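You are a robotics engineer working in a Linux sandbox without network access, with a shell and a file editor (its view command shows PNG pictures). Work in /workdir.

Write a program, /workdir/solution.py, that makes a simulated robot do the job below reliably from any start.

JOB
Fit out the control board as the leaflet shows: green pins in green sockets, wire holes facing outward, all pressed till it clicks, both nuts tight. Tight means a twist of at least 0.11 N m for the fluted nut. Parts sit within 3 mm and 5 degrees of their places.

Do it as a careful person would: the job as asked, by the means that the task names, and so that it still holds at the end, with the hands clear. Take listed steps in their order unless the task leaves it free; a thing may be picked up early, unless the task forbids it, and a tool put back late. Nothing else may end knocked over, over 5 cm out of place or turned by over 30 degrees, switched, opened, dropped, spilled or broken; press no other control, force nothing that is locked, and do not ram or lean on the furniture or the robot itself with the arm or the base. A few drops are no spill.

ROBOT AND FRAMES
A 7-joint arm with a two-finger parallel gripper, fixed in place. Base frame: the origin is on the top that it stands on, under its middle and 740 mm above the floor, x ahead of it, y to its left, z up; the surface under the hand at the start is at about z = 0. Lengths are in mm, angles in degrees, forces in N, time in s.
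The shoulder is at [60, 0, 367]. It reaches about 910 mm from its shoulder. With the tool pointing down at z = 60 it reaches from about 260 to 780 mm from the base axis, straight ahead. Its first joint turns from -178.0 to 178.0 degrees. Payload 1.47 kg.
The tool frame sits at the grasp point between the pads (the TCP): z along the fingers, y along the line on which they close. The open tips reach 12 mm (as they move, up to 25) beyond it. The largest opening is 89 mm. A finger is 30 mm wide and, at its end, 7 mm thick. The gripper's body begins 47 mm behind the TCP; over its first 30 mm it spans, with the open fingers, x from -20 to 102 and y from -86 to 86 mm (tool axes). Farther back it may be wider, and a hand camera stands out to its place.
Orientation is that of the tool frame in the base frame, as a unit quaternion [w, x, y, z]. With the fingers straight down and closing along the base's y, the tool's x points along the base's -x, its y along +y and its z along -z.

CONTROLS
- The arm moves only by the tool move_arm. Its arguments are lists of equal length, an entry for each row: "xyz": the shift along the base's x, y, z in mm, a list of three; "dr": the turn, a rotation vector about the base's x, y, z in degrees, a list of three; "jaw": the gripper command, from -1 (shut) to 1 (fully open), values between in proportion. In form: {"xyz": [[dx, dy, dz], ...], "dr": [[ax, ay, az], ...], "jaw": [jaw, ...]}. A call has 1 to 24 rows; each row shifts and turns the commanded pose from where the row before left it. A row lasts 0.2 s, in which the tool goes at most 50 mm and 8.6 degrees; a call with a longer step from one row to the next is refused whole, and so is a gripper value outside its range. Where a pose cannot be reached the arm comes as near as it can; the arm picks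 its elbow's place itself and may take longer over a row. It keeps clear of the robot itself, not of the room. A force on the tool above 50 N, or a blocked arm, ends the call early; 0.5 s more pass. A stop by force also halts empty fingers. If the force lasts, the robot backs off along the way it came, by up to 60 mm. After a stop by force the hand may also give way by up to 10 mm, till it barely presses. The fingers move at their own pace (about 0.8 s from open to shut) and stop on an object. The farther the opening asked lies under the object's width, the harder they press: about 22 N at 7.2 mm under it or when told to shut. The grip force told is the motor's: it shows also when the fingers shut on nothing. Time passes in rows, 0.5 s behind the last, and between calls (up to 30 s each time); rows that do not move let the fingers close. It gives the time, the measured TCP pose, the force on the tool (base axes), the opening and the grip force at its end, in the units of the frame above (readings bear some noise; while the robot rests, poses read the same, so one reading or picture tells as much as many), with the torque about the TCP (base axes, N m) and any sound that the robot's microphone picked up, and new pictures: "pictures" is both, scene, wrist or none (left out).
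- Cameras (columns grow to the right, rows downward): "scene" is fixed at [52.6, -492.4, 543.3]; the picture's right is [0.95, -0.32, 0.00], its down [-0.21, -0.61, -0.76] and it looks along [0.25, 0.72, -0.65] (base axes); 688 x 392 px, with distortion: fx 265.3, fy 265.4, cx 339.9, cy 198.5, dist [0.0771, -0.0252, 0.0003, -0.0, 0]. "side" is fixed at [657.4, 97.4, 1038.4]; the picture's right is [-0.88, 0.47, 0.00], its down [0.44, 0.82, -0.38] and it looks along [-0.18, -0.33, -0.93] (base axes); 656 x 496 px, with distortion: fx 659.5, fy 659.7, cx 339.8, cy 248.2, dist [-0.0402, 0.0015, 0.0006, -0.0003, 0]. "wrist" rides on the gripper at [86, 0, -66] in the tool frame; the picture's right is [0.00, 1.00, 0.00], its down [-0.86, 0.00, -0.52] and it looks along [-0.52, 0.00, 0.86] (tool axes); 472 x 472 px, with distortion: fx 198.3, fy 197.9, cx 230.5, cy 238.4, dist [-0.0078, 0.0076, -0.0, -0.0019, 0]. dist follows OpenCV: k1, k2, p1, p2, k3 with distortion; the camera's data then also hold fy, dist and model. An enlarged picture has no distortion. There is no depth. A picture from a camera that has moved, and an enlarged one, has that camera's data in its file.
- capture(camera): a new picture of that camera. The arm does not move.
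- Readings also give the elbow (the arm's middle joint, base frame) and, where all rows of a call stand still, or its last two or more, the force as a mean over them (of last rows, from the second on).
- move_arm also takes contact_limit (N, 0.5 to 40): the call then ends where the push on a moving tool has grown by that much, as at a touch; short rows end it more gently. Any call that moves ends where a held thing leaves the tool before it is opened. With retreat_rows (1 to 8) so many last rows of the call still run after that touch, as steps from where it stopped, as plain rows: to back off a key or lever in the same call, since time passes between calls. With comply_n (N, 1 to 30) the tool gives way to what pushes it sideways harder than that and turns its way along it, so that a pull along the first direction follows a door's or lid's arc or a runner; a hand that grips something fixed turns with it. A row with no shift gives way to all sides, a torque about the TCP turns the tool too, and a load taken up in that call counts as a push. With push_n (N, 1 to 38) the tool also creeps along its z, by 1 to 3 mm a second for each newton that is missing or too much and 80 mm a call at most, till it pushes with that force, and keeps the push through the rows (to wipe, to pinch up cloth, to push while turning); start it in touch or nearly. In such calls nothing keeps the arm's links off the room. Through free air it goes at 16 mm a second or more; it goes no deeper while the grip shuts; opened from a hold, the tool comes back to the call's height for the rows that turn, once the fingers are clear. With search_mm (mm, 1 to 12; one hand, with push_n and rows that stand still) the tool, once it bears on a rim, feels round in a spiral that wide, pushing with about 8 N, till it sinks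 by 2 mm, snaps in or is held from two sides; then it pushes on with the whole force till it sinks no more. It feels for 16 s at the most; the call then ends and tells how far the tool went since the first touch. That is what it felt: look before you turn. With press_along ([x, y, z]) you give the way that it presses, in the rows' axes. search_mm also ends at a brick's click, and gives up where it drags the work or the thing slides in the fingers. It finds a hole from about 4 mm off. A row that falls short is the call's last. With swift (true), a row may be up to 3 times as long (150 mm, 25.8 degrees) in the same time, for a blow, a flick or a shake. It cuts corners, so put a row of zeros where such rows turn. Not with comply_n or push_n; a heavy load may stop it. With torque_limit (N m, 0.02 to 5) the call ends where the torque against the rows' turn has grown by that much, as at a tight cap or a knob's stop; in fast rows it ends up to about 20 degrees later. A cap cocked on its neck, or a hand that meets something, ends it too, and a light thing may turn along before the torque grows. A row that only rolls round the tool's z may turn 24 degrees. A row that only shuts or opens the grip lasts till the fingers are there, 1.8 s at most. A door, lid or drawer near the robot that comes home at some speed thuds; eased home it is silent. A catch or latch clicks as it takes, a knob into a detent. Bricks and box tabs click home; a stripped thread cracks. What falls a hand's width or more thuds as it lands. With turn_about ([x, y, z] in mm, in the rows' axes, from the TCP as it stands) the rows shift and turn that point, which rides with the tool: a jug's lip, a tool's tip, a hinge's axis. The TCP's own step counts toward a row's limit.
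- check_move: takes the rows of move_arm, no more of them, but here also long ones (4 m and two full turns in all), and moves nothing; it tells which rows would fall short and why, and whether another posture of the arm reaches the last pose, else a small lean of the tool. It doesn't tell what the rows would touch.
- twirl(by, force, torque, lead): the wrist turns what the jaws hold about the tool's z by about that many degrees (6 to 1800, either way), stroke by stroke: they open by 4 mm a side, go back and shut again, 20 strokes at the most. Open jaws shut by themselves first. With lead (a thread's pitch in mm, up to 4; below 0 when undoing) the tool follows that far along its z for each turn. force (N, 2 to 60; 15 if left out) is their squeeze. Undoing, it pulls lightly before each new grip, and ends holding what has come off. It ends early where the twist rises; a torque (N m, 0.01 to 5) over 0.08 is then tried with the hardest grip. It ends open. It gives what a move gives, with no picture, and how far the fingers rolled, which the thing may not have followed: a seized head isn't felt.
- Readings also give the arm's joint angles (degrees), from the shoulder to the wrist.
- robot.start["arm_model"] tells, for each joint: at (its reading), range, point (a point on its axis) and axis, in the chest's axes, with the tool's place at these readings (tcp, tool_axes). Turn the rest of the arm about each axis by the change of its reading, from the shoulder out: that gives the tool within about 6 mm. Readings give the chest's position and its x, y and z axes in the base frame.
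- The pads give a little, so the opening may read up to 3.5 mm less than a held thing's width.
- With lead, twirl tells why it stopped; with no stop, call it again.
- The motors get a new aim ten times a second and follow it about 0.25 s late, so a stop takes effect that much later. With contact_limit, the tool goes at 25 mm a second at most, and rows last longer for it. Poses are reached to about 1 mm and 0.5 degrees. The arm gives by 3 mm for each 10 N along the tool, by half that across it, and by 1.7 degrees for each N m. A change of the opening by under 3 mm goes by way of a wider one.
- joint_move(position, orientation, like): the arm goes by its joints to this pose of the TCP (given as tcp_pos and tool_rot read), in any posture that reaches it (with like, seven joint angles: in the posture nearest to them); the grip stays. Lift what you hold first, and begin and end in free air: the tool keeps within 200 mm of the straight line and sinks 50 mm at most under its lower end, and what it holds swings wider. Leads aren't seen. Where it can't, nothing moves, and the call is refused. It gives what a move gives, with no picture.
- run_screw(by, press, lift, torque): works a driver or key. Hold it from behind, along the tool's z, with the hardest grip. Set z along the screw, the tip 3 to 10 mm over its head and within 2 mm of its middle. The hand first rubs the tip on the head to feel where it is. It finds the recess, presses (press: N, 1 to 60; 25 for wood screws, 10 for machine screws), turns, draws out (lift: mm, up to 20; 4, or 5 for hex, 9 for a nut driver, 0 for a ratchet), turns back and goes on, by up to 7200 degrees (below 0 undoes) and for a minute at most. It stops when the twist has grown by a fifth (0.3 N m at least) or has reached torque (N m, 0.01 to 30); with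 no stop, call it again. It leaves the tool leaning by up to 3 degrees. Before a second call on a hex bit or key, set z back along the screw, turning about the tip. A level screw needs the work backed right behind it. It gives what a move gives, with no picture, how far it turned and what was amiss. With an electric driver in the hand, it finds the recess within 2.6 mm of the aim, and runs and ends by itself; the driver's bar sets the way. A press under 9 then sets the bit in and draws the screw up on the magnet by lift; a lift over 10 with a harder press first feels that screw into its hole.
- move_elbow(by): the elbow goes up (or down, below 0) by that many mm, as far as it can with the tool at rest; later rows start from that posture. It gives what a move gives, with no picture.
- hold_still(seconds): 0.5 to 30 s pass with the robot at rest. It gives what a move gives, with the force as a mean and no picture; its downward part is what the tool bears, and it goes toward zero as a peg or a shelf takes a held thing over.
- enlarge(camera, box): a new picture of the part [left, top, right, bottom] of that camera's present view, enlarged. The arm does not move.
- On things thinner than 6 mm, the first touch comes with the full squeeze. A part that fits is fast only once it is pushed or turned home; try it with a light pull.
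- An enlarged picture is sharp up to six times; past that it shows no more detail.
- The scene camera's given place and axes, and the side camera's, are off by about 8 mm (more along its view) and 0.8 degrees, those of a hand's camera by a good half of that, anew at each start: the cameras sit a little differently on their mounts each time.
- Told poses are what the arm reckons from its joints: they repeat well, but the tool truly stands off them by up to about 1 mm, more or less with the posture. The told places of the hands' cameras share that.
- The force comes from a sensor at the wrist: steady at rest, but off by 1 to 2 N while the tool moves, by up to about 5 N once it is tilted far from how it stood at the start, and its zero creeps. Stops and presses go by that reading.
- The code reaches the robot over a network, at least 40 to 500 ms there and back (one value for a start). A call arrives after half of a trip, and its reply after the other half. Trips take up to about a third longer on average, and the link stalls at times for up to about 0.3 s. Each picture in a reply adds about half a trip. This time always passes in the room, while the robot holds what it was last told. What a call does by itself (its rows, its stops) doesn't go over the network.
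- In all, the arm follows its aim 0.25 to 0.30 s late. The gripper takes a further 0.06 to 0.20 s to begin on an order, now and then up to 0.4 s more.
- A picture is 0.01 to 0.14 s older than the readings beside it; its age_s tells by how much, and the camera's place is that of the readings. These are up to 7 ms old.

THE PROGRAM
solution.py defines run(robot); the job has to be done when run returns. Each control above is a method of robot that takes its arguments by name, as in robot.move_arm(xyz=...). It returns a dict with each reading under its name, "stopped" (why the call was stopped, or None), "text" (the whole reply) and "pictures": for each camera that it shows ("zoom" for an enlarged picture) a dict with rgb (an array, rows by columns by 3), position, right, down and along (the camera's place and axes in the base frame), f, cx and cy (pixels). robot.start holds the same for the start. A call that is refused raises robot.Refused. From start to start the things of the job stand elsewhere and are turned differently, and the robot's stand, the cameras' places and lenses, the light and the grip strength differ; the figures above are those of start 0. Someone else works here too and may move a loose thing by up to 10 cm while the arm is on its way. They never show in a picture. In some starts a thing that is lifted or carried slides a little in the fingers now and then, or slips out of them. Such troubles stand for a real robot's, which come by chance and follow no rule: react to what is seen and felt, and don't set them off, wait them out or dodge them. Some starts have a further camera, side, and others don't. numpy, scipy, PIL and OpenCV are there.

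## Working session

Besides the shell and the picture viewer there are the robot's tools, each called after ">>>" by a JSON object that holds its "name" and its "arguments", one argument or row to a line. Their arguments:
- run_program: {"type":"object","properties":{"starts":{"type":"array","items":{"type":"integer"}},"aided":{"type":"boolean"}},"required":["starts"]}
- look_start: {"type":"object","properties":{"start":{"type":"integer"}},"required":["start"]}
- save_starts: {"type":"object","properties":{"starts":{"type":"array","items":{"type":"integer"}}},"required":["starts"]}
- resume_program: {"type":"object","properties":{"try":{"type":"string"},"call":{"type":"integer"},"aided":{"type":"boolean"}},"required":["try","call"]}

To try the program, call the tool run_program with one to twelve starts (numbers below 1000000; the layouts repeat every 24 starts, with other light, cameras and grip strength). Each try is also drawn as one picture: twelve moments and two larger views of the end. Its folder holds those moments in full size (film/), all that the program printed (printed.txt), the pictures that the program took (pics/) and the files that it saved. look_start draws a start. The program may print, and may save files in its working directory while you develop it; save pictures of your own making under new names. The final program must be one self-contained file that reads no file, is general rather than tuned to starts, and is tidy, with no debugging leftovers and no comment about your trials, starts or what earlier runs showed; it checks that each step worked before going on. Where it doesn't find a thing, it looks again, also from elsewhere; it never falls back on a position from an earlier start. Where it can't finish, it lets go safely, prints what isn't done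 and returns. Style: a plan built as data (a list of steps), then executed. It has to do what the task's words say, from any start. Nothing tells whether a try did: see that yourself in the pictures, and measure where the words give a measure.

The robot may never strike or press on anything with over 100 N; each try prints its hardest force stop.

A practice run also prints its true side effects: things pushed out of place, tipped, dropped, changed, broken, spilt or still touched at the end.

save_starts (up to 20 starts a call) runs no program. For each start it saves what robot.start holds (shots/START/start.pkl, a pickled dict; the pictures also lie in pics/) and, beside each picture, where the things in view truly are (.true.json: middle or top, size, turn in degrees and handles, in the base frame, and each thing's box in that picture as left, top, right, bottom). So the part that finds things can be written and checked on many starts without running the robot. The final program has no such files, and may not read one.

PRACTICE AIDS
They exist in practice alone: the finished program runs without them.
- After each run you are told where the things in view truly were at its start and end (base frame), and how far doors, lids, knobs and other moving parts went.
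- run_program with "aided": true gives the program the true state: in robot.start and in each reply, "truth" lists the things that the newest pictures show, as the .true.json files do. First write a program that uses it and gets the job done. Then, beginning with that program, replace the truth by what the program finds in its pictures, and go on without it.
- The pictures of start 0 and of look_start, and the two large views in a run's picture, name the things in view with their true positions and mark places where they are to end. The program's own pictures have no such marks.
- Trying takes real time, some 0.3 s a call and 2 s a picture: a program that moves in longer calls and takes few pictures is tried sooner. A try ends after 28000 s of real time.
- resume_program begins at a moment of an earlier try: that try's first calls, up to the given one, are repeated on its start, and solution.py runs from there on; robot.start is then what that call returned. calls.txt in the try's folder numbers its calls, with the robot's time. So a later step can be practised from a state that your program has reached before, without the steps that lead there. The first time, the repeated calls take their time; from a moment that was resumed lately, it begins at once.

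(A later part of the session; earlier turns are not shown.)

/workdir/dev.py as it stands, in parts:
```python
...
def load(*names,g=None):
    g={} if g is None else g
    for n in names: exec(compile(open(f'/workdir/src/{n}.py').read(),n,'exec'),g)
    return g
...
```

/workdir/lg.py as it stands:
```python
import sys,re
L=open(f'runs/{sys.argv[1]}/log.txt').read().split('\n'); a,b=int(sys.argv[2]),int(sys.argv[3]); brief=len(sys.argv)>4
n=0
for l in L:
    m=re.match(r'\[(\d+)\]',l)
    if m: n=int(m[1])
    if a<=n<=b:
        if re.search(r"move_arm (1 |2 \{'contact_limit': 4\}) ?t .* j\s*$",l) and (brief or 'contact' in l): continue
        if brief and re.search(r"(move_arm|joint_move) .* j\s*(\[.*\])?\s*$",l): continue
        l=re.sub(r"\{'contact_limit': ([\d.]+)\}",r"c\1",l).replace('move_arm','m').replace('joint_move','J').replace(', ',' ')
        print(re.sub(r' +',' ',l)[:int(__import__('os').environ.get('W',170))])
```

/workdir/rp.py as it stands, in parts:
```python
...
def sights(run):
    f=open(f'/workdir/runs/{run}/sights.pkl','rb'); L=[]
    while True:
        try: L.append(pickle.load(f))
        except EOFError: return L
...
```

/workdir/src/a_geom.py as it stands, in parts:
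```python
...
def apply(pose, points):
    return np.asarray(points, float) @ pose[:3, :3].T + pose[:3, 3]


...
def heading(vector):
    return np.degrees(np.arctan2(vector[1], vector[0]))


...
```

```bash
cd /workdir && W=210 python3 lg.py 029_start28 440 600
```

```text
[440] sight BOARD d [-0.55 1.42 -0. ] [-0.01 -0. 0.1 ] q 0.73 a 0.63
[441] m 17 c4 t 589.0 [494.4 -201.7 74.3] F [-0.1 -0.3 0.4] w 0.0 21.9 j 
[444] m 24 c14 t 596.2 [494.3 -200.6 64.4] F [-0.6 0.2 1.5] w 0.0 21.7 j stopped in row 21: TOUCH {'heard': 'snap'} 
[445] m 7 c8 t 598.4 [494.6 -200.9 89.4] F [0.0 -0.1 0.2] w 0.0 21.6 j 
[446] m 4 t 599.9 [494.7 -200.5 154.7] F [0.1 -0.1 0.2] w 0.0 22.0 j 
[447] sight BOARD d [-0.08 0.08 -0.01] [-0.03 -0. 0. ] q 0.77 a 0.63
[448] sight GREEN_TERMINAL d [0.07 0.1 0.31] [-0.05 0. 0.59] q 0.75 a 0.94
[448] -- height_seen 0.3 flip q 0.75/0.54 a 0.94/0.71 TRUE terminal block d [-0.52 -1.92 -0.52] yaw -180.0 tilt 0 2s
[448] -- attempt DONE terminal block in BED 50s
[448] -- standing_in False 0s
[448] -- choose terminal block in HOT: at [ 249.61 -102.88 12.09] lean 15/15 w 11.9 cost 1.3 0s
[449] J t 606.0 [271.5 -104.8 117.6] F [0.2 0.1 0.0] w 0.0 21.7 j [-14 -6 -10 164 -10 36 170] 
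[450] m 1 t 606.9 [271.6 -104.8 117.6] F [0.2 0.1 -0.1] w 0.0 21.4 j 
[451] m 1 t 608.3 [271.5 -104.8 117.5] F [0.1 0.1 0.0] w 18.9 0.1 j 
[452] sight ORANGE_TERMINAL d [-0.95 -0.71 -0. ] [-0. -0. -1.05] q 0.86 a 0.91
[452] search ORANGE_TERMINAL 1 at [ 248.69 -103.59 12.02] yaw -6 tilt 0 q 0.86 a 0.91 0.2s
[452] sight ORANGE_TERMINAL d [ 0.19 -0.08 -0.62] [-0.43 -0.31 -0.24] q 0.87 a 0.91
[452] -- look_again flip q 0.86/0.58 a 0.90/0.64 yaw -6 TRUE terminal block d [-0.65 0.59 -0.09] yaw -6.0 tilt 0 1s
[453] m 14 c4 t 612.5 [259.8 -104.5 57.1] F [0.0 0.1 0.4] w 18.9 0.1 j 
[454] sight ORANGE_TERMINAL d [-0.26 0.31 -0. ] [-0. -0. -0.51] q 0.83 a 0.80
[454] -- look_again flip q 0.83/0.54 a 0.80/0.59 yaw -6 TRUE terminal block d [-0.39 0.28 -0.09] yaw -6.0 tilt 0 1s
[455] m 6 c4 t 614.9 [252.4 -103.8 32.8] F [-0.1 -0.2 0.2] w 18.9 0.1 j 
[456] m 5 c2.5 t 616.7 [252.4 -103.8 30.2] F [-0.1 -0.2 0.1] w 18.9 0.0 j 
[457] m 1 t 618.0 [252.3 -103.8 30.2] F [-0.1 -0.1 0.0] w 12.0 22.7 j 
[458] sight ORANGE_TERMINAL d [-0.17 0.23 -0. ] [0. 0. 0.03] q 0.65 a 0.76
[458] -- close_on vs plan [-0. 0.21 0.03 0.01 0.06 -0.03] marks 115 z 0.5 TRUE terminal block d [-0.21 0.19 -0.09] yaw -6.0 tilt 0 3s
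[459] m 6 c8 t 620.3 [251.9 -103.4 50.9] F [0.0 0.0 0.0] w 12.0 23.4 j 
[460] m 6 t 622.3 [270.0 -107.0 117.7] F [-0.2 0.1 -0.3] w 12.0 22.8 j 
[461] J t 627.8 [442.5 -199.5 134.5] F [0.1 0.1 0.1] w 12.0 23.0 j [-51 11 23 148 18 9 -46] 
[462] m 1 t 628.7 [442.4 -199.5 134.5] F [0.1 0.2 0.2] w 12.0 23.0 j 
[463] slide [-0.06 0. -0.06] pitch 0.0 gain 0.004 n 115 0.0s
[463] -- check_hold TRUE terminal block d [-1.12 -2.13 -1.67] yaw -180.0 tilt 0 1s
[464] sight BOARD d [ 0.01 -0.03 0.01] [ 0. 0.02 -0.08] q 0.75 a 0.66
[465] m 17 c4 t 633.8 [461.6 -203.3 61.1] F [0.1 -0.1 0.5] w 12.0 23.2 j 
[466] slide [-0.04 0. -0.19] pitch 0.0 gain 0.111 n 115 0.0s
[466] -- check_hold TRUE terminal block d [-1.35 -1.53 -1.23] yaw -179.0 tilt 0 1s
[467] sight BOARD d [ 0.25 0.21 -0. ] [-0.01 -0.01 -0.01] q 0.71 a 0.51
[471] -- line_up home 46.6 8s
[472] m 21 c9 t 643.0 [461.6 -201.7 50.3] F [2.5 -2.2 0.2] w 12.0 22.9 j stopped in row 16: TOUCH 
[473] m 1 t 643.9 [461.6 -201.7 50.3] F [2.6 -2.2 0.2] w 12.0 24.2 j 
[474] slide [ 0.92 0. -0.92] pitch 0.0 gain 0.029 n 93 0.0s
[474] -- check_hold TRUE terminal block d [-1.37 -2.27 -1.38] yaw -180.0 tilt 0 1s
[475] m 1 t 645.2 [461.6 -201.7 50.3] F [2.4 -2.2 0.1] w 12.0 23.9 j 
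[476] slide [ 1.14 0. -1.12] pitch 0.0 gain 0.023 n 93 0.0s
[476] -- check_hold TRUE terminal block d [-1.37 -2.27 -1.38] yaw -180.0 tilt 0 1s
[477] m 1 t 646.6 [460.4 -200.6 50.3] F [0.1 0.1 0.0] w 19.1 0.1 j 
[478] m 7 c8 t 648.8 [454.3 -201.0 74.3] F [0.3 0.1 0.0] w 19.1 0.0 j 
[479] m 4 t 650.3 [441.8 -199.8 137.9] F [0.1 0.3 0.3] w 19.1 0.1 j 
[480] m 1 t 651.7 [441.9 -199.9 137.8] F [0.1 0.1 0.3] w 0.0 20.4 j 
[481] J t 653.2 [464.6 -200.5 154.5] F [-0.1 0.1 0.2] w 0.0 20.6 j [-26 13 -1 133 0 34 -27] 
[482] m 1 t 654.1 [464.7 -200.3 154.4] F [0.1 0.2 -0.1] w 0.0 21.1 j 
[483] sight BOARD d [-0.1 0.03 -0. ] [-0.01 -0. 0.1 ] q 0.79 a 0.69
[484] m 17 c4 t 658.8 [464.8 -201.4 74.1] F [0.1 -0.1 0.3] w 0.0 20.2 j 
[487] m 24 c14 t 666.4 [464.3 -200.7 64.3] F [-0.8 0.3 1.3] w 0.0 20.5 j stopped in row 23: TOUCH {'heard': 'snap'} 
[488] m 7 c8 t 668.5 [464.1 -200.6 89.4] F [-0.1 0.2 0.2] w 0.0 20.5 j 
[489] m 4 t 670.0 [464.5 -199.6 154.1] F [0.1 0.0 0.0] w 0.0 20.5 j 
[490] sight BOARD d [-0.14 -0.06 -0. ] [-0.03 -0.01 0.02] q 0.79 a 0.70
[491] sight ORANGE_TERMINAL d [0.11 0.07 0.64] [ 0.02 -0.09 -0.32] q 0.83 a 0.91
[491] -- height_seen 0.6 flip q 0.81/0.58 a 0.91/0.68 TRUE terminal block d [-0.51 -1.86 -0.52] yaw 180.0 tilt 0 2s
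[491] -- attempt DONE terminal block in HOT 47s
[491] -- standing_in False 0s
[491] -- choose fuse in 15A: at [478.75 -91.1 3.01] lean 0/0 w 18.8 cost 0.8 STAGE 0s
[492] J t 674.7 [477.9 -94.2 116.0] F [0.3 -0.3 -0.1] w 0.0 20.2 j [-12 16 -1 138 1 27 95] 
[493] m 1 t 675.6 [477.9 -94.3 116.0] F [0.0 -0.2 0.1] w 0.0 20.9 j 
[494] m 1 t 677.2 [477.8 -94.3 115.9] F [0.0 -0.1 0.2] w 26.0 0.1 j 
[495] sight BLUE_FUSE d [0.81 0.86 0. ] [ 0. -0. 0.4] q 0.81 a 0.77
[495] search BLUE_FUSE 1 at [479.56 -90.25 3.03] yaw -102 tilt 90 q 0.82 a 0.77 0.1s
[495] sight BLUE_FUSE d [-0.04 -0.12 0.23] [ 0.31 -0.16 0.03] q 0.82 a 0.77
[495] -- look_again TRUE flat fuse d [-1.57 -0.76 -0.01] yaw -108.0 tilt 90 1s
[496] m 14 c4 t 681.3 [477.7 -94.3 53.8] F [0.0 0.1 0.0] w 26.0 0.0 j 
[497] sight BLUE_FUSE d [-0.1 -0.01 -0. ] [-0. -0. 0.05] q 0.79 a 0.70
[497] -- look_again TRUE flat fuse d [-1.46 -0.75 -0.01] yaw -108.0 tilt 90 1s
[498] m 6 c4 t 683.6 [477.3 -94.1 28.6] F [0.0 0.0 0.4] w 26.0 0.1 j 
[501] m 7 c2.5 t 687.8 [478.2 -93.0 25.2] F [0.0 0.0 0.4] w 26.0 0.0 j stopped in row 6: TOUCH 
[502] m 2 t 689.0 [478.3 -93.0 25.2] F [0.1 0.0 0.3] w 26.0 0.0 j 
[503] m 1 t 690.3 [478.3 -93.0 25.4] F [0.0 0.0 0.6] w 18.9 20.1 j 
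[504] sight BLUE_FUSE d [-0.26 -0. -0. ] [ 0. -0. 0.02] q 0.75 a -0.44
[504] -- close_on vs plan [ 1.16 0.25 -0.06 0. 0.34 -0.02] marks 136 z 2.8 TRUE flat fuse d [-1.66 -1.8 0.24] yaw -156.0 tilt 90 5s
[505] m 6 c8 t 692.8 [478.1 -93.4 45.5] F [0.1 -0.2 0.0] w 18.9 19.1 j 
[506] m 6 t 694.8 [479.7 -92.9 116.0] F [0.1 0.0 0.1] w 18.9 19.4 j 
[507] J t 697.0 [525.2 -200.3 155.4] F [0.4 -0.1 -0.1] w 18.9 19.4 j [-21 21 -2 120 1 38 155] 
[508] m 1 t 697.9 [525.1 -200.2 155.4] F [0.1 0.0 0.1] w 18.9 19.8 j 
[509] sight BOARD d [ 0.73 -1.62 -0. ] [-0.03 0.05 -0.1 ] q 0.63 a 0.74
[510] slide [0. 0. 0.] pitch 0.0 gain 0.000 n 136 0.0s
[510] -- check_hold TRUE flat fuse d [-1.43 0.25 -0.56] yaw -50.0 tilt 90 1s
[511] m 16 c4 t 702.7 [526.4 -201.3 84.7] F [0.1 -0.3 0.2] w 18.9 20.1 j 
[512] m 4 c4 t 704.2 [525.9 -201.9 72.3] F [0.0 -0.1 -0.1] w 18.9 19.6 j 
[513] m 15 c2.5 t 707.1 [526.1 -202.0 65.4] F [-0.1 -0.3 0.3] w 18.9 19.9 j stopped in row 11: TOUCH 
[514] m 1 t 708.5 [525.9 -202.1 65.3] F [-0.1 -0.3 -0.4] w 26.0 0.1 j 
[515] m 7 c8 t 710.6 [526.1 -201.8 90.6] F [-0.3 -0.1 -0.1] w 26.0 0.0 j 
[516] m 4 t 712.1 [526.0 -202.5 155.6] F [-0.2 -0.2 0.2] w 26.0 0.0 j 
[517] sight BLUE_FUSE d [ 0.1 -0.52 0. ] [-0. -0. -0.28] q 0.75 a 0.80
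[517] search BLUE_FUSE 1 at [ 528.4 -202.08 42.61] yaw 139 tilt 90 q 0.75 a 0.79 0.2s
[517] sight BLUE_FUSE d [-0.34 -0.02 0.69] [-0.06 0.03 0.07] q 0.75 a 0.79
[517] -- look_again TRUE flat fuse d [-1.42 0.08 -0.56] yaw 140.0 tilt 90 1s
[517] -- set_down 13s
[517] -- choose fuse in 15A: at [ 528.42 -202.08 42.56] lean 60/30 w 18.8 cost 3.9 0s
[518] J t 720.5 [445.2 -201.7 108.4] F [0.3 0.4 0.3] w 26.0 0.1 j [ -19 22 -22 151 135 59 -167] 
[519] m 1 t 721.4 [445.3 -201.7 108.4] F [0.3 0.3 0.3] w 26.0 0.0 j 
[520] m 1 t 722.4 [445.3 -201.7 108.4] F [0.2 0.3 0.4] w 26.0 0.2 j 
[521] sight BOARD d [-0.87 1.74 -0. ] [-0.01 0.05 -0.06] q 0.62 a 0.82
[522] sight BLUE_FUSE d [-0.14 0.09 0. ] [-0. -0. -0.] q 0.67 a 0.85
[522] search BLUE_FUSE 1 at [ 527.44 -200.33 42.6 ] yaw 89 tilt 90 q 0.67 a 0.85 0.2s
[522] sight BLUE_FUSE d [-0.19 -0.01 0.34] [-0.5 0.38 -0.17] q 0.68 a 0.84
[522] -- look_again TRUE flat fuse d [-0.45 -1.67 -0.56] yaw 140.0 tilt 90 1s
[523] m 12 c4 t 726.7 [480.6 -202.2 66.6] F [0.0 -0.1 0.3] w 26.0 0.0 j 
[524] sight BLUE_FUSE d [0.06 0.16 0. ] [-0. 0. -0.03] q 0.66 a 0.83
[524] -- look_again TRUE flat fuse d [-0.51 -1.83 -0.56] yaw 140.0 tilt 90 1s
[525] m 7 c4 t 729.2 [504.6 -201.8 55.8] F [0.0 0.2 0.3] w 26.0 0.1 j 
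[527] m 6 c2.5 t 732.3 [504.9 -199.4 53.6] F [0.2 0.2 0.5] w 26.0 0.0 j 
[528] m 1 t 734.2 [504.9 -199.4 53.6] F [0.3 0.1 0.4] w 19.1 27.0 j 
[529] sight BLUE_FUSE d [ 0.06 -0.13 -0. ] [-0. 0. 0.03] q 0.50 a 0.53
[529] -- close_on vs plan [-0.3 0.14 0.18 0.03 0.33 -0.02] marks 55 z 42.6 TRUE flat fuse d [-0.57 -2. -0.56] yaw -93.0 tilt 90 4s
[530] m 6 c8 t 736.6 [504.5 -199.6 74.1] F [0.2 0.1 0.2] w 19.1 27.0 j 
[531] m 6 t 738.5 [444.8 -197.7 108.9] F [0.3 0.2 0.5] w 19.1 27.1 j 
[532] J t 740.8 [444.8 -197.0 219.2] F [0.4 0.3 0.4] w 19.1 26.9 j [ -16 -5 -22 156 123 38 -153] 
[533] m 1 t 741.8 [445.0 -197.7 219.5] F [0.3 0.2 0.2] w 19.1 27.6 j 
[534] J REFUSED it found no way there; nothing moved
[535] J t 746.5 [318.4 -127.4 87.6] F [0.0 0.3 0.2] w 19.1 27.0 j [-94 13 52 160 53 25 -2] 
[536] m 1 t 747.5 [318.6 -127.6 87.7] F [0.2 0.1 0.2] w 19.1 26.4 j 
[537] J REFUSED it found no way there; nothing moved
[538] J t 750.0 [350.6 -140.2 128.8] F [0.2 -0.1 0.3] w 19.1 26.5 j [-131 22 88 161 19 19 73] 
[539] m 1 t 751.0 [350.4 -140.3 128.6] F [0.1 0.0 0.2] w 19.1 26.3 j 
[540] J t 753.4 [388.4 -202.8 241.2] F [-0.3 0.0 0.3] w 19.1 27.2 j [-169 31 123 163 -17 14 149] 
[541] m 1 t 754.3 [388.3 -202.6 240.8] F [-0.2 0.0 0.4] w 19.1 26.7 j 
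[542] J t 756.9 [388.6 -202.2 130.5] F [0.3 -0.2 0.2] w 18.9 26.5 j [-114 34 82 159 55 -17 82] 
[543] m 1 t 757.9 [388.7 -202.5 130.7] F [0.3 -0.2 0.2] w 18.9 26.7 j 
[544] slide [-0.06 0. -0.06] pitch 0.0 gain 0.026 n 55 0.0s
[544] -- check_hold TRUE flat fuse d [-0.2 0.34 -1.59] yaw 1.0 tilt 0 1s
[545] sight BOARD d [ 1.94 -2.34 0.01] [ 0.05 -0.03 -0.03] q 0.65 a 0.76
[546] m 17 c4 t 763.1 [425.3 -203.8 63.2] F [0.0 -0.1 0.3] w 18.9 27.4 j 
[547] slide [-0.06 0. -0.06] pitch 0.0 gain 0.025 n 55 0.0s
[547] -- check_hold TRUE flat fuse d [-0.83 0.84 -0.98] yaw 1.0 tilt 0 1s
[548] sight BOARD d [-0.6 -0.26 0.02] [ 0.09 0.01 -0. ] q 0.63 a 0.59
[549] -- line_up home 50.4 8s
[550] m 20 c9 t 768.0 [426.6 -204.4 56.7] F [1.2 0.1 0.2] w 18.9 26.3 j stopped in row 10: TOUCH 
[551] m 1 t 768.9 [425.0 -204.6 57.3] F [0.3 -0.3 1.9] w 18.9 26.4 j 
[552] slide [-0.06 0. -0.06] pitch 0.0 gain 0.023 n 48 0.0s
[552] -- check_hold TRUE flat fuse d [-0.31 0.51 -0.73] yaw 1.0 tilt 0 1s
[553] m 6 {'push_n': 9 'press_along': [0 0 -1]} t 771.2 [426.1 -204.8 57.0] F [-0.4 0.0 8.1] w 18.9 27.0 j 
[554] m 1 t 772.1 [426.5 -204.3 54.1] F [2.8 -0.1 0.8] w 18.9 27.2 j 
[555] slide [-0.06 0. -0.06] pitch 0.0 gain 0.035 n 48 0.0s
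[555] -- check_hold TRUE flat fuse d [-0.34 1.43 -0.75] yaw 1.0 tilt 0 1s
[556] m 13 c4.5 t 774.3 [426.7 -204.5 51.6] F [2.7 0.6 0.6] w 18.9 26.9 j stopped in row 6: TOUCH 
[557] sight BOARD d [0.37 0.1 0.01] [0.01 0.02 0.03] q 0.45 a 0.55
[558] m 1 t 776.0 [426.7 -205.3 51.8] F [3.7 0.2 0.2] w 18.9 26.9 j 
[559] slide [-0.06 0. -0.06] pitch 0.0 gain 0.030 n 47 0.0s
[559] -- check_hold TRUE flat fuse d [-0.07 0.88 -0.65] yaw 1.0 tilt 0 1s
[560] m 1 t 777.7 [424.8 -204.9 51.9] F [0.1 0.0 0.2] w 26.0 0.1 j 
[561] m 6 c8 t 779.7 [412.5 -204.3 73.3] F [0.2 -0.2 0.3] w 26.0 0.1 j 
[562] m 4 t 781.2 [389.6 -205.2 131.7] F [0.2 0.2 0.2] w 26.0 0.1 j 
[563] m 1 t 782.5 [389.7 -205.3 131.7] F [0.2 0.2 0.2] w 0.0 21.7 j 
[564] J t 785.8 [435.7 -203.0 152.4] F [0.2 0.1 -0.1] w 0.0 21.9 j [-29 10 0 138 0 33 -29] 
[565] m 1 t 786.7 [435.6 -203.0 151.9] F [0.3 -0.1 -0.2] w 0.0 21.4 j 
[566] sight BOARD d [-1.59 2.59 -0. ] [-0.01 0.01 0.14] q 0.70 a 0.60
[567] m 18 c4 t 791.6 [434.6 -202.3 69.3] F [0.1 -0.1 0.1] w 0.0 21.3 j 
[570] m 22 c14 t 799.1 [434.5 -199.9 53.8] F [0.0 0.0 0.0] w 0.0 21.7 j 
[571] m 4 c20 t 800.6 [434.3 -199.7 51.5] F [0.1 -0.1 0.1] w 0.0 21.5 j 
[572] m 7 c8 t 802.8 [434.2 -199.7 76.8] F [-0.1 0.1 0.0] w 0.0 22.0 j 
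[573] m 4 t 804.3 [434.7 -199.8 141.3] F [0.0 -0.2 -0.1] w 0.0 21.8 j 
[573] !! attempt TROUBLE the part did not click home
[574] J t 805.9 [475.0 -259.3 256.4] F [-0.1 0.0 -0.1] w 0.0 22.1 j [-28 0 -4 134 0 30 0] 
[575] m 1 t 806.8 [475.4 -258.9 256.2] F [0.1 0.0 0.0] w 0.0 21.2 j 
[576] m 1 t 808.5 [475.4 -258.9 256.0] F [-0.1 0.1 0.0] w 88.8 0.1 j 
[577] sight BOARD d [ 0.24 -1.08 0.03] [-0.1 0.01 -0.08] q 0.80 a 0.74
[577] -- recover 3s
[578] J t 810.6 [430.5 -197.9 151.6] F [0.1 0.1 0.2] w 88.8 0.0 j [-25 5 -3 152 0 8 0] 
[579] m 1 t 811.6 [430.9 -198.1 152.0] F [0.1 -0.1 0.2] w 88.8 0.0 j 
[580] m 1 t 812.5 [430.8 -198.1 151.9] F [0.2 0.1 0.2] w 88.8 0.0 j 
[582] sight BOARD d [0.39 0.92 0. ] [-0.01 -0. 0.06] q 0.74 a 0.69
[583] sight BLUE_FUSE d [0.96 2.52 0. ] [0. 0. 0.21] q 0.24 a -0.79
[583] search BLUE_FUSE 3 at [ 444.51 -202.51 20.72] yaw -51 tilt 90 q 0.38 a 0.50 0.3s
[583] sight BLUE_FUSE d [ 0.67 0.14 -0.53] [ 1.9 -0.02 -0.59] q 0.48 a 0.59
[583] !! look_again TROUBLE the blue fuse is not where it was expected
[583] !! standing_in TROUBLE the blue fuse is not where it was expected
[583] !! attempt TROUBLE the blue fuse is not where it was expected
[584] J t 815.6 [475.1 -259.4 255.8] F [0.1 -0.2 -0.1] w 88.8 0.0 j [-27 0 -5 134 0 31 0] 
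[585] m 1 t 816.5 [475.4 -259.2 255.8] F [0.1 -0.1 0.0] w 88.8 0.0 j 
[586] m 1 t 817.5 [475.3 -259.2 255.8] F [0.0 -0.1 0.0] w 88.8 0.1 j 
[587] sight BOARD d [-0.69 -0.72 0.1 ] [-0.1 0.01 -0.06] q 0.80 a 0.74
[588] J t 819.3 [459.7 -212.0 240.1] F [0.3 -0.4 0.1] w 88.8 0.0 j [-25 -4 -3 143 -1 26 1] 
[589] m 1 t 820.2 [459.9 -212.4 240.1] F [0.2 -0.2 0.0] w 88.8 0.0 j 
[590] m 1 t 821.2 [459.9 -212.4 240.1] F [0.3 -0.2 0.2] w 88.8 0.0 j 
[591] -- leads blue fuse [array([ 371. -266. 22.]) array([ 449. -204. 22.]) array([ 373. -239. 22.]) array([ 390. -271. 22.])] 1s
[592] J t 823.7 [358.9 -254.2 106.5] F [0.1 0.0 0.1] w 88.8 0.1 j [-39 11 -1 157 -1 -3 1] 
[593] m 1 t 824.7 [359.1 -254.6 106.6] F [0.0 -0.2 0.1] w 88.8 0.1 j 
[594] m 1 t 825.6 [359.1 -254.5 106.6] F [0.0 -0.2 0.1] w 88.8 0.0 j 
[595] search BLUE_FUSE 3 at [ 365.18 -246.19 9.9 ] yaw 54 tilt 90 q 0.00 a 0.24 0.3s
[595] askew BLUE_FUSE at [ 373.74 -254.02 31.29] tilt 72 q 0.11 a 0.07 4.2s TRUE extruder driver d [22.26 1.02 -2.29] yaw -180.0 tilt 0
[595] -- examine False TRUE extruder driver d [24.52 13.23 7.33] yaw -180.0 tilt 0 7s
[596] J t 831.6 [435.3 -195.0 106.4] F [0.1 -0.1 -0.1] w 88.8 0.0 j [-27 15 -1 151 -3 0 3] 
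[597] m 1 t 832.6 [434.9 -195.2 106.4] F [0.2 0.1 0.1] w 88.8 0.1 j 
[598] m 1 t 833.5 [434.9 -195.3 106.4] F [0.1 0.0 0.1] w 88.8 0.1 j 
[599] search BLUE_FUSE 3 at [ 446.32 -208.35 9.9 ] yaw -178 tilt 90 q 0.41 a 0.90 0.3s
[599] askew BLUE_FUSE at [ 448.33 -202.61 22.47] tilt 55 q 0.73 a 0.92 4.4s TRUE flat fuse d [-1.33 -1.39 -3.47] yaw 2.0 tilt 74
[599] -- examine True TRUE flat fuse d [-2.43 -0.08 -2.75] yaw 2.0 tilt 74 8s
[599] -- seek blue fuse True 18s
[599] -- recover 20s
[599] -- standing_in False 0s
[599] -- choose fuse in 15A: at [ 448.33 -202.61 22.47] lean 0/None w 19.6 cost -3.2 ROUGH 2s
[600] J t 844.3 [457.9 -203.0 135.6] F [0.0 -0.1 -0.1] w 88.8 0.1 j [-26 15 -1 134 1 31 152] 
```

```bash
cd /workdir && ls runs/029_start28/v05[2-8]* && python3 mont.py m.png 3 1 runs/029_start28/v0548_BOARD.jpg runs/029_start28/v0552_slide.jpg runs/029_start28/v0555_slide.jpg runs/029_start28/v0557_BOARD.jpg runs/029_start28/v0559_slide.jpg runs/029_start28/v0566_BOARD.jpg; cat mont.py
```

```text
runs/029_start28/v0521_BOARD.jpg
runs/029_start28/v0522_BLUE_FUSE.jpg
runs/029_start28/v0522_s_BLUE_FUSE.jpg
runs/029_start28/v0524_BLUE_FUSE.jpg
runs/029_start28/v0529_BLUE_FUSE.jpg
runs/029_start28/v0544_slide.jpg
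runs/029_start28/v0545_BOARD.jpg
runs/029_start28/v0547_slide.jpg
runs/029_start28/v0548_BOARD.jpg
runs/029_start28/v0552_slide.jpg
runs/029_start28/v0555_slide.jpg
runs/029_start28/v0557_BOARD.jpg
runs/029_start28/v0559_slide.jpg
runs/029_start28/v0566_BOARD.jpg
runs/029_start28/v0577_BOARD.jpg
runs/029_start28/v0582_BOARD.jpg
runs/029_start28/v0583_BLUE_FUSE.jpg
runs/029_start28/v0583_s_BLUE_FUSE.jpg
runs/029_start28/v0587_BOARD.jpg
import sys, cv2, numpy as np
def mont(files,out,cols=2,scale=1.0,label=True):
    ims=[cv2.imread(f) if isinstance(f,str) else f for f in files]
    ims=[cv2.resize(i,None,fx=scale,fy=scale,interpolation=cv2.INTER_AREA if scale<1 else cv2.INTER_CUBIC) for i in ims]
    h=max(i.shape[0] for i in ims); w=max(i.shape[1] for i in ims)
    rows=(len(ims)+cols-1)//cols
    M=np.zeros((rows*h,cols*w,3),np.uint8)
    for k,i in enumerate(ims):
        r,c=divmod(k,cols); M[r*h:r*h+i.shape[0],c*w:c*w+i.shape[1]]=i
        if label and isinstance(files[k],str):
            p=files[k].split('/'); t=(p[-3] if len(p)>2 else '')+'/'+p[-1][:-4]
            cv2.putText(M,t,(c*w+3,r*h+12),0,0.4,(0,255,255),1)
    cv2.imwrite(out,M)
if __name__=='__main__':
    mont(sys.argv[4:],sys.argv[1],int(sys.argv[2]),float(sys.argv[3]))
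```

View /workdir/m.png

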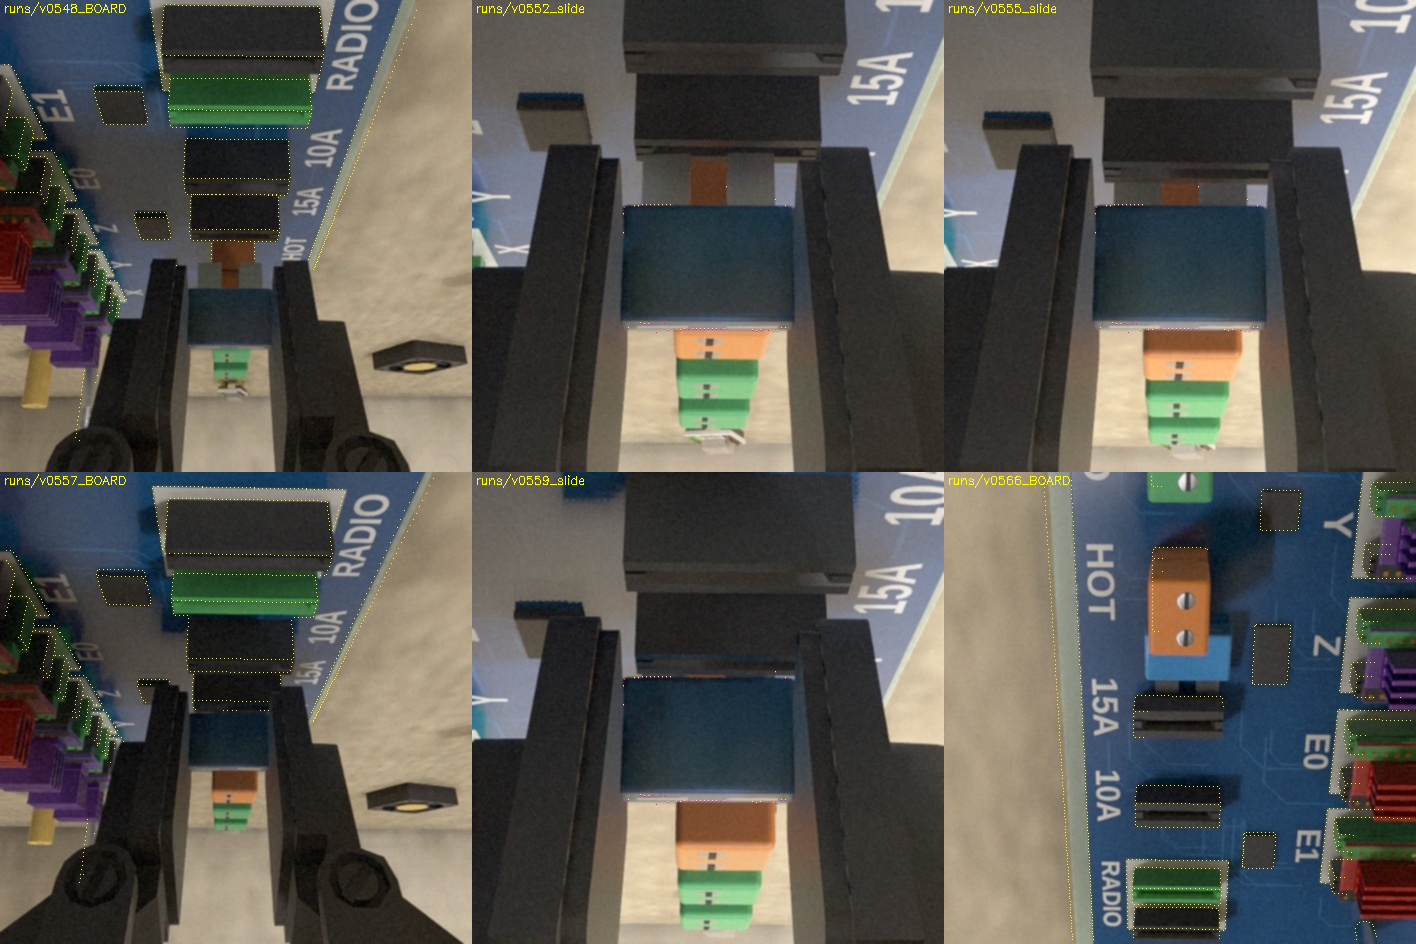

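```bash
cd /workdir && cat > tmp/a.py <<'E'
import sys; sys.path.insert(0,'/workdir')
from rp import *
run=sys.argv[1]
S=sights(run)
for n in map(int,sys.argv[2:]):
    d=pickle.load(open(f'/workdir/runs/{run}/s{n:04d}.pkl','rb'))
    T=d['truth']; L=T if isinstance(T,list) else T['things']
    b=[s for s in S if s['name']=='BOARD' and s['call']<=n+1][-1]
    print(n,'tool',d['tool'][:3,3],'board est',b['pose'][:3,3],heading(b['pose'][:,0]),'seat',apply(b['pose'],[16,-60,27.4]),apply(b['pose'],[40,-60,27.4]))
    for t in L:
        if 'fuse' in t['name'] or 'board' in t['name'] or 'terminal' in t['name']: print('    ',t['name'],t['centre'],t['yaw'],t['tilt'])
E
python3 tmp/a.py 029_start28 547 552 555 559; cat runs/029_start28/printed.txt | tail -30
```

```text
547 tool [ 425.47 -204.2    63.52] board est [ 452.07 -262.72    0.37] -179.82203195903796 seat [ 435.89 -202.81   27.87] [ 411.89 -202.89   27.87]
     control board [450.0, -263.0, 31.0] 180.0 0
     terminal block [494.0, -202.0, 28.0] -180.0 0
     terminal block [524.0, -202.0, 28.0] -180.0 0
     terminal block [464.0, -202.0, 28.0] 180.0 0
     flat fuse [436.0, -203.0, 40.0] 1.0 0
     flat fuse [347.0, -112.0, 3.0] 67.0 90
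552 tool [ 424.96 -204.71   57.27] board est [ 452.07 -262.72    0.37] -179.82203195903796 seat [ 435.89 -202.81   27.87] [ 411.89 -202.89   27.87]
     control board [450.0, -263.0, 31.0] 180.0 0
     terminal block [494.0, -202.0, 28.0] -180.0 0
     terminal block [524.0, -202.0, 28.0] -180.0 0
     terminal block [464.0, -202.0, 28.0] 180.0 0
     flat fuse [436.0, -204.0, 34.0] 1.0 0
     flat fuse [347.0, -112.0, 3.0] 67.0 90
555 tool [ 426.91 -204.64   54.25] board est [ 452.07 -262.72    0.37] -179.82203195903796 seat [ 435.89 -202.81   27.87] [ 411.89 -202.89   27.87]
     control board [450.0, -263.0, 31.0] 180.0 0
     terminal block [494.0, -202.0, 28.0] -180.0 0
     terminal block [524.0, -202.0, 28.0] -180.0 0
     terminal block [464.0, -202.0, 28.0] 180.0 0
     flat fuse [438.0, -203.0, 31.0] 1.0 0
     flat fuse [347.0, -112.0, 3.0] 67.0 90
559 tool [ 426.62 -205.08   52.15] board est [ 452.44 -262.61    0.36] -179.79212012980796 seat [ 436.23 -202.68   27.77] [ 412.23 -202.76   27.78]
     control board [450.0, -263.0, 31.0] 180.0 0
     terminal block [494.0, -202.0, 28.0] -180.0 0
     terminal block [524.0, -202.0, 28.0] -180.0 0
     terminal block [464.0, -202.0, 28.0] 180.0 0
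     flat fuse [438.0, -204.0, 29.0] 1.0 0
     flat fuse [347.0, -112.0, 3.0] 67.0 90
fuse in 15A: the part did not click home
fuse in 15A: the blue fuse is not where it was expected
fuse in 15A: the part did not click home
fuse in 15A: the blue fuse is not where it was expected
fuse in 15A: the part did not click home
fuse in 15A: the part did not click home
fuse in 15A: the blue fuse is not where it was expected
fuse in 15A: the part did not click home
fuse in 10A: the part did not click home
fuse in 10A: the part did not click home
The board is fitted out.
real 2196 s
```

```bash
cd /workdir && cat src/d_vision.py; sed -n 1,75p src/dx_find.py; cat t_ins.py; ls runs/02*/s0*.pkl | cut -d/ -f2 | uniq -c
```

```text
# ---------------------------------------------------------------- pictures

class View:
    """A picture with its pinhole camera; colours are relative to the bench top."""

    def __init__(self, picture, camera, bench):
        self.camera, self.f, self.centre = camera, picture["f"], np.array([picture["cx"], picture["cy"]])
        self.image = cv2.GaussianBlur(picture["rgb"].astype(np.float32), (0, 0), 0.7) / bench.astype(np.float32) + 0.05
        self.size, self.bench = np.array(self.image.shape[1::-1]), bench

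    def moved(self, change):
        view = copy(self)
        view.camera = self.camera @ change
        return view

    def project(self, points):
        local = apply(inv(self.camera), points)
        return self.f * local[..., :2] / np.maximum(local[..., 2:], 1.0) + self.centre

    def rays(self, pixels):
        return np.c_[(pixels - self.centre) / self.f, np.ones(len(pixels))] @ self.camera[:3, :3].T

    def on_level(self, pixels, height):
        rays = self.rays(pixels)
        return self.camera[:3, 3] + rays * (height - self.camera[2, 3]) / np.minimum(rays[:, 2:], -1e-3)

    def depth(self, points):
        return apply(inv(self.camera), points)[..., 2]

    def shows(self, pixels, margin=2):
        return ((pixels >= margin) & (pixels <= self.size - 1 - margin)).all(-1)

    def lookup(self, mask, pixels):
        columns, rows = np.moveaxis(np.clip(np.rint(pixels), 0, self.size - 1).astype(int), -1, 0)
        return mask[rows, columns]

    def sample(self, pixels, blur=0.0):
        pixels = pixels.astype(np.float32)
        image = cv2.GaussianBlur(self.image, (0, 0), blur) if blur > 0.6 else self.image
        return cv2.remap(image, pixels[..., 0], pixels[..., 1], cv2.INTER_LINEAR, borderMode=cv2.BORDER_REPLICATE)


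def trace(scene, source, directions):
    """Depth, colour, normal and index of what rays from a source meet in a scene of (body, pose)."""
    count = len(directions)
    depth, colour, normal, index = np.full(count, np.inf), np.zeros(count, int), np.tile(UP, (count, 1)), np.full(count, -1)
    for k, (body, pose) in enumerate(scene):
        origin, rays = apply(inv(pose), source), directions @ pose[:3, :3]
        offsets = body.centres - origin
        near = (offsets @ rays.T / norm(rays, axis=1)) ** 2 > ((offsets ** 2).sum(1) - body.radii ** 2)[:, None]
        for solid, mask in zip(body.solids, near):
            which = np.flatnonzero(mask)
            if len(which):
                reach, facing = solid.hit(origin, rays[which])
                front = reach < depth[which]
                which = which[front]
                depth[which], colour[which], index[which] = reach[front], solid.colour, k
                normal[which] = facing[front] @ pose[:3, :3].T
    return depth, colour, normal, index


def cast(scene, view, pixels):
    return trace(scene, view.camera[:3, 3], view.rays(pixels))


Edges = namedtuple("Edges", "segment part points pixels normals contrast")
SHADE_BLIND = np.eye(3) - 0.6 / 3


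def visible_edges(body, pose, others, view, step=4.0):
    """Points along the body's visible edges, and the change of colour expected across each."""
    ends = view.project(apply(pose, body.ends))
    along = ends[:, 1] - ends[:, 0]
    length = norm(along, axis=1)
    counts = np.where(length > 1.5, np.clip(np.round(length / step), 1, 200), 0).astype(int)
    segment = np.repeat(np.arange(len(counts)), counts)
    part = (np.arange(len(segment)) - (np.cumsum(counts) - counts)[segment] + 0.5) / counts[segment]
    points = body.ends[segment, 0] + part[:, None] * (body.ends[segment, 1] - body.ends[segment, 0])
    pixels = view.project(apply(pose, points))
    normals = along[segment] @ [[0, 1], [-1, 0]] / length[segment, None]
    edges = [a[view.shows(pixels, 4)] for a in (segment, part, points, pixels, normals)]
    points, pixels, normals = edges[2:]
    probes = np.concatenate([pixels + k * normals for k in (0, -0.4, 0.4, -2.0, 2.0)])
    depth, colour, facing, _ = [a.reshape(5, len(pixels), *a.shape[1:]) for a in cast([(body, pose)] + others, view, probes)]
    bent = (facing[1] * facing[2]).sum(1) < 0.5
    keep = (depth[0] > view.depth(apply(pose, points)) - 0.3) & ((colour[1] != colour[2]) | bent)
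    keep &= (colour[3] == colour[1]) & (colour[4] == colour[2])
    keep &= ((facing[3] * facing[1]).sum(1) > 0.5) & ((facing[4] * facing[2]).sum(1) > 0.5) | (colour[1] != colour[2])
    contrast = (COLOUR_MEANS[colour[2]] - COLOUR_MEANS[colour[1]]) @ SHADE_BLIND
    return Edges(*[a[keep] for a in edges], contrast[keep])


def edge_response(view, edges, reach):
    """How much each place on the edges' normals looks like the expected edge."""
    offsets = np.arange(-reach - 3, reach + 4)
    line = edges.pixels[:, None] + offsets[:, None] * edges.normals[:, None]
    tangent = (edges.normals @ [[0, 1], [-1, 0]])[:, None]
    profile = sum(view.sample(line + k * tangent) for k in (-1.2, 0, 1.2)) / 3
    change = (profile[:, 4:-2] - profile[:, 2:-4]) / ((profile[:, 6:] + profile[:, :-6] + profile[:, 3:-3]) / 3) @ SHADE_BLIND
    size = norm(edges.contrast, axis=1)
    aligned = (change * edges.contrast[:, None]).sum(2) / np.maximum(size, 1e-6)[:, None]
    return np.maximum(np.where(size[:, None] > 0.25, aligned, 0.7 * norm(change, axis=2)), 0)


def edge_peaks(response, expected, spread):
    """The offset and the weight of the best peak near the expected offset on each line."""
    reach = response.shape[1] // 2
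    left, mid, right = response[:, :-2], response[:, 1:-1], response[:, 2:]
    place = np.arange(1 - reach, reach) + 0.5 * (left - right) / np.minimum(left - 2 * mid + right, -1e-6)
    strength = np.where((mid >= left) & (mid > right), mid ** 2 / (mid ** 2 + 0.07 ** 2), 0)
    best = (strength * np.sqrt(mid) * np.exp(-0.5 * ((place - expected[:, None]) / spread) ** 2)).argmax(1)
    rows = np.arange(len(best))
    return np.clip(place[rows, best], -reach, reach), strength[rows, best]


def coarse_change(response, slope, leeway):
    """The motion that lays most edges on peaks, tried out along the ways that show most in the picture."""
    reach, rows = response.shape[1] // 2, np.arange(len(response))[:, None]
    strength = cv2.GaussianBlur((response / (response + 0.15)).astype(np.float32), (2 * reach + 1, 1), reach / 12)
    strength = np.pad(strength - strength.mean(1, keepdims=True), ((0, 0), (1, 1)))
    _, sizes, ways = np.linalg.svd(slope * leeway, full_matrices=False)
    spans = np.minimum(2.0, 0.6 * reach * np.sqrt(len(slope)) / np.maximum(sizes, 1e-9))
    change, grid = np.zeros(6), np.linspace(-1, 1, 21)
    for pair, part in (([0, 1], 1.0), ([2, 3], 0.6), ([0, 1], 0.5), ([2, 3], 0.3)):
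        trials = change + np.array(list(product(grid, grid))) @ (part * spans[pair, None] * ways[pair] * leeway)
        offsets = np.clip(np.rint(slope @ trials.T).astype(int) + reach + 1, 0, 2 * reach + 2)
        change = trials[(strength[rows, offsets].mean(0) - 0.005 * ((trials / leeway) ** 2).sum(1)).argmax()]
    return change


Fit = namedtuple("Fit", "pose quality information")


def fit_pose(body, pose, view, leeway, others=(), reaches=(12, 6, 4)):
    """Moves a body till its edges lie on the picture's; leeway tells how far it may shift along and turn about each axis."""
    frame = shift(*apply(pose, body.middle))
    local, moved, prior = inv(frame) @ pose, np.zeros(6), np.diag(np.array(leeway, float) ** -2)
    for reach in reaches:
        pose = frame @ motion(moved) @ local
        edges = visible_edges(body, pose, list(others), view)
        if len(edges.points) < 12:
            return Fit(pose, 0.0, np.zeros((6, 6)))
        response = edge_response(view, edges, reach)
        nudged = [view.project(apply(frame @ motion(moved + 0.01 * unit) @ local, edges.points)) for unit in np.eye(6)]
        slope = np.stack([((p - edges.pixels) * edges.normals).sum(1) / 0.01 for p in nudged], 1)
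        change = coarse_change(response, slope, np.array(leeway, float)) if reach > 5 else np.zeros(6)
        for spread in np.geomspace(max(3.0, reach / 3), max(1.5, reach / 6), 6):
            found, strength = edge_peaks(response, slope @ change, spread)
            weight = strength / (1 + (2.5 * (found - slope @ change) / spread) ** 2) ** 2
            information = 0.15 * (slope.T * weight) @ slope
            change = np.linalg.solve(information + prior, 0.15 * (slope.T * weight) @ found - prior @ moved)
        moved = moved + change
    tolerance = max(1.0, 0.22 * view.f / view.depth(frame[:3, 3]))
    quality = np.mean(strength * np.exp(-0.5 * ((found - slope @ change) / tolerance) ** 2))
    return Fit(frame @ motion(moved) @ local, quality, information)


def shows_own_colour(colour, normal):
    """White and metal take on the colour of what is round them, unless they face upward."""
    return (normal[:, 2] > 0.6) | ~np.isin(colour, [COLOUR_NAMES.index("white"), COLOUR_NAMES.index("metal")])


def agreement(body, pose, view, others=()):
    """How well the picture's colours bear out the body at this pose, and over what area in mm²."""
    corners = view.project(apply(pose, body.points))
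    low, high = np.maximum(corners.min(0), 0), np.minimum(corners.max(0), view.size - 1)
    if (high - low < 4).any():
        return -1.0, 0.0
    step = (high - low).max() / 64
    pixels = np.mgrid[low[0]:high[0]:step, low[1]:high[1]:step].reshape(2, -1).T
    depth, colour, normal, index = cast([(body, pose)] + list(others), view, pixels)
    own = (index == 0) & shows_own_colour(colour, normal)
    if own.sum() < 20:
        return -1.0, 0.0
    evidence = colour_evidence(view.sample(pixels[None, own])[0])
    return evidence[np.arange(own.sum()), colour[own]].mean(), ((step * depth[own] / view.f) ** 2).sum()


def slide_by_colour(body, poses, view, within):
    """Slides each pose over the bench to where the colours suit it best; the best come first."""
    middle = apply(poses[0], body.middle)
    scale = view.f / view.depth(middle)
    cells, spare = 20, int(np.ceil(within / body.radius * 18))
    step, centre = body.radius * scale / 18, view.project(middle)
    wide = centre + step * np.mgrid[-cells - spare:cells + spare + 1, -cells - spare:cells + spare + 1].T
    evidence = colour_evidence(view.sample(wide, step / 2)) * view.shows(wide, 0)[..., None]
    window = wide[spare:-spare, spare:-spare].reshape(-1, 2)
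    ranked = []
    for pose in poses:
        _, colour, normal, index = cast([(body, pose)], view, window)
        own, score = (index == 0) & shows_own_colour(colour, normal), np.zeros((2 * spare + 1,) * 2, np.float32)
        for k in np.unique(colour[own]):
            stencil = (own & (colour == k)).astype(np.float32).reshape(2 * cells + 1, -1)
            score += cv2.matchTemplate(np.ascontiguousarray(evidence[..., k]), stencil, cv2.TM_CCORR)
        _, best, _, place = cv2.minMaxLoc(score)
        ends = view.on_level(centre + step * np.array([[spare, spare], place]) - step * spare, middle[2])
        ranked.append((best, shift(*(ends[1] - ends[0])) @ pose))
    return [pose for _, pose in sorted(ranked, key=lambda entry: -entry[0])]


class Sighting(namedtuple("Sighting", "pose quality agreement area")):
    """A fitted pose, with how well the edges and the colours bear it out."""

    def merit(self):
        return self.quality + 0.3 * self.agreement

    def support(self):
        return max(self.agreement, 0) * self.area * (0.3 + self.quality)

    def is_convincing(self):
        return self.merit() > 0.6 and self.agreement > 0.12


def sight(body, pose, view, leeway, others=(), slack=2.5):
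    """Fits a body whose edges are expected within so many mm, and rates the result."""
    reach = int(np.clip(slack * view.f / view.depth(apply(pose, body.middle)), 5, 60))
    reaches = [r for r in (reach, reach // 2, reach // 4) if r > 4] + [4]
    fit = fit_pose(body, pose, view, leeway, others, reaches)
    return Sighting(fit.pose, fit.quality, *agreement(body, fit.pose, view, others))


def unlike(poses, count):
    """The first so many poses that are turned well away from each other."""
    chosen = []
    for pose in poses:
        if len(chosen) < count and all(norm(six_of(inv(other) @ pose)[3:]) > 25 for other in chosen):
            chosen.append(pose)
    return chosen


def search(body, rests, view, near, within, others=(), sag=0.5):
    """Finds a body that lies in one of its resting poses, turned any way, near a place on the bench."""
import sys,re
for run in sys.argv[1:]:
    out=[]; cur=''
    for l in open(f'runs/{run}/log.txt'):
        if '-- line_up' in l: home=float(re.search(r'home ([\d.]+)',l)[1]); cur+=' |'
        m=re.search(r"move_arm \d+ \{'(contact_limit': (?:9|10|11|12|14|20|5|4.5)|push_n': \d+, 'search)[^}]*\} t \S+ \[(\S+), (\S+), (\S+)\]",l)
        if m and cur and 'row' in l and ('push' in m[1] or cur.endswith('|') or float(m[1].split()[-1])>5.5):
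            went=re.search(r"first touch': (\[.*?\])",l)
            cur+=(' S'+(went[1].replace(' ','') if went else '') if 'push' in m[1] else ' c'+m[1].split()[-1])+('' if '14' in m[1] or '20' in m[1] else '@%.1f'%(float(m[4])-home))
        if 'heard' in l: cur+='*'+re.search(r"'heard': '(.*?)'",l)[1]
        if 'attempt TROUBLE' in l: cur+=' !!'
        if 'DONE' in l: out.append(l.split('DONE')[1].rsplit(' ',1)[0].replace('terminal block in','T').replace('driver in','D').replace('fuse in','F')+cur); cur=''
    print(run,';'.join(out))
     56 020_start0
     53 020_start1
     16 020_start2
     46 020_start4
     68 021_start5
     53 021_start6
     57 021_start7
     34 021_start8
     57 022_start10
     55 022_start11
     70 022_start8
     52 022_start9
      6 023_start0
      9 023_start11
      7 023_start4
      6 023_start9
      5 024_start0
      9 024_start3
     21 024_start4
     18 025_start0
     18 025_start3
     20 025_start4
      7 026_start0
      7 026_start4
     50 028_start0
     54 028_start1
     67 028_start2
     50 028_start3
     40 029_start26
     50 029_start28
     59 029_start30
     64 029_start32
```

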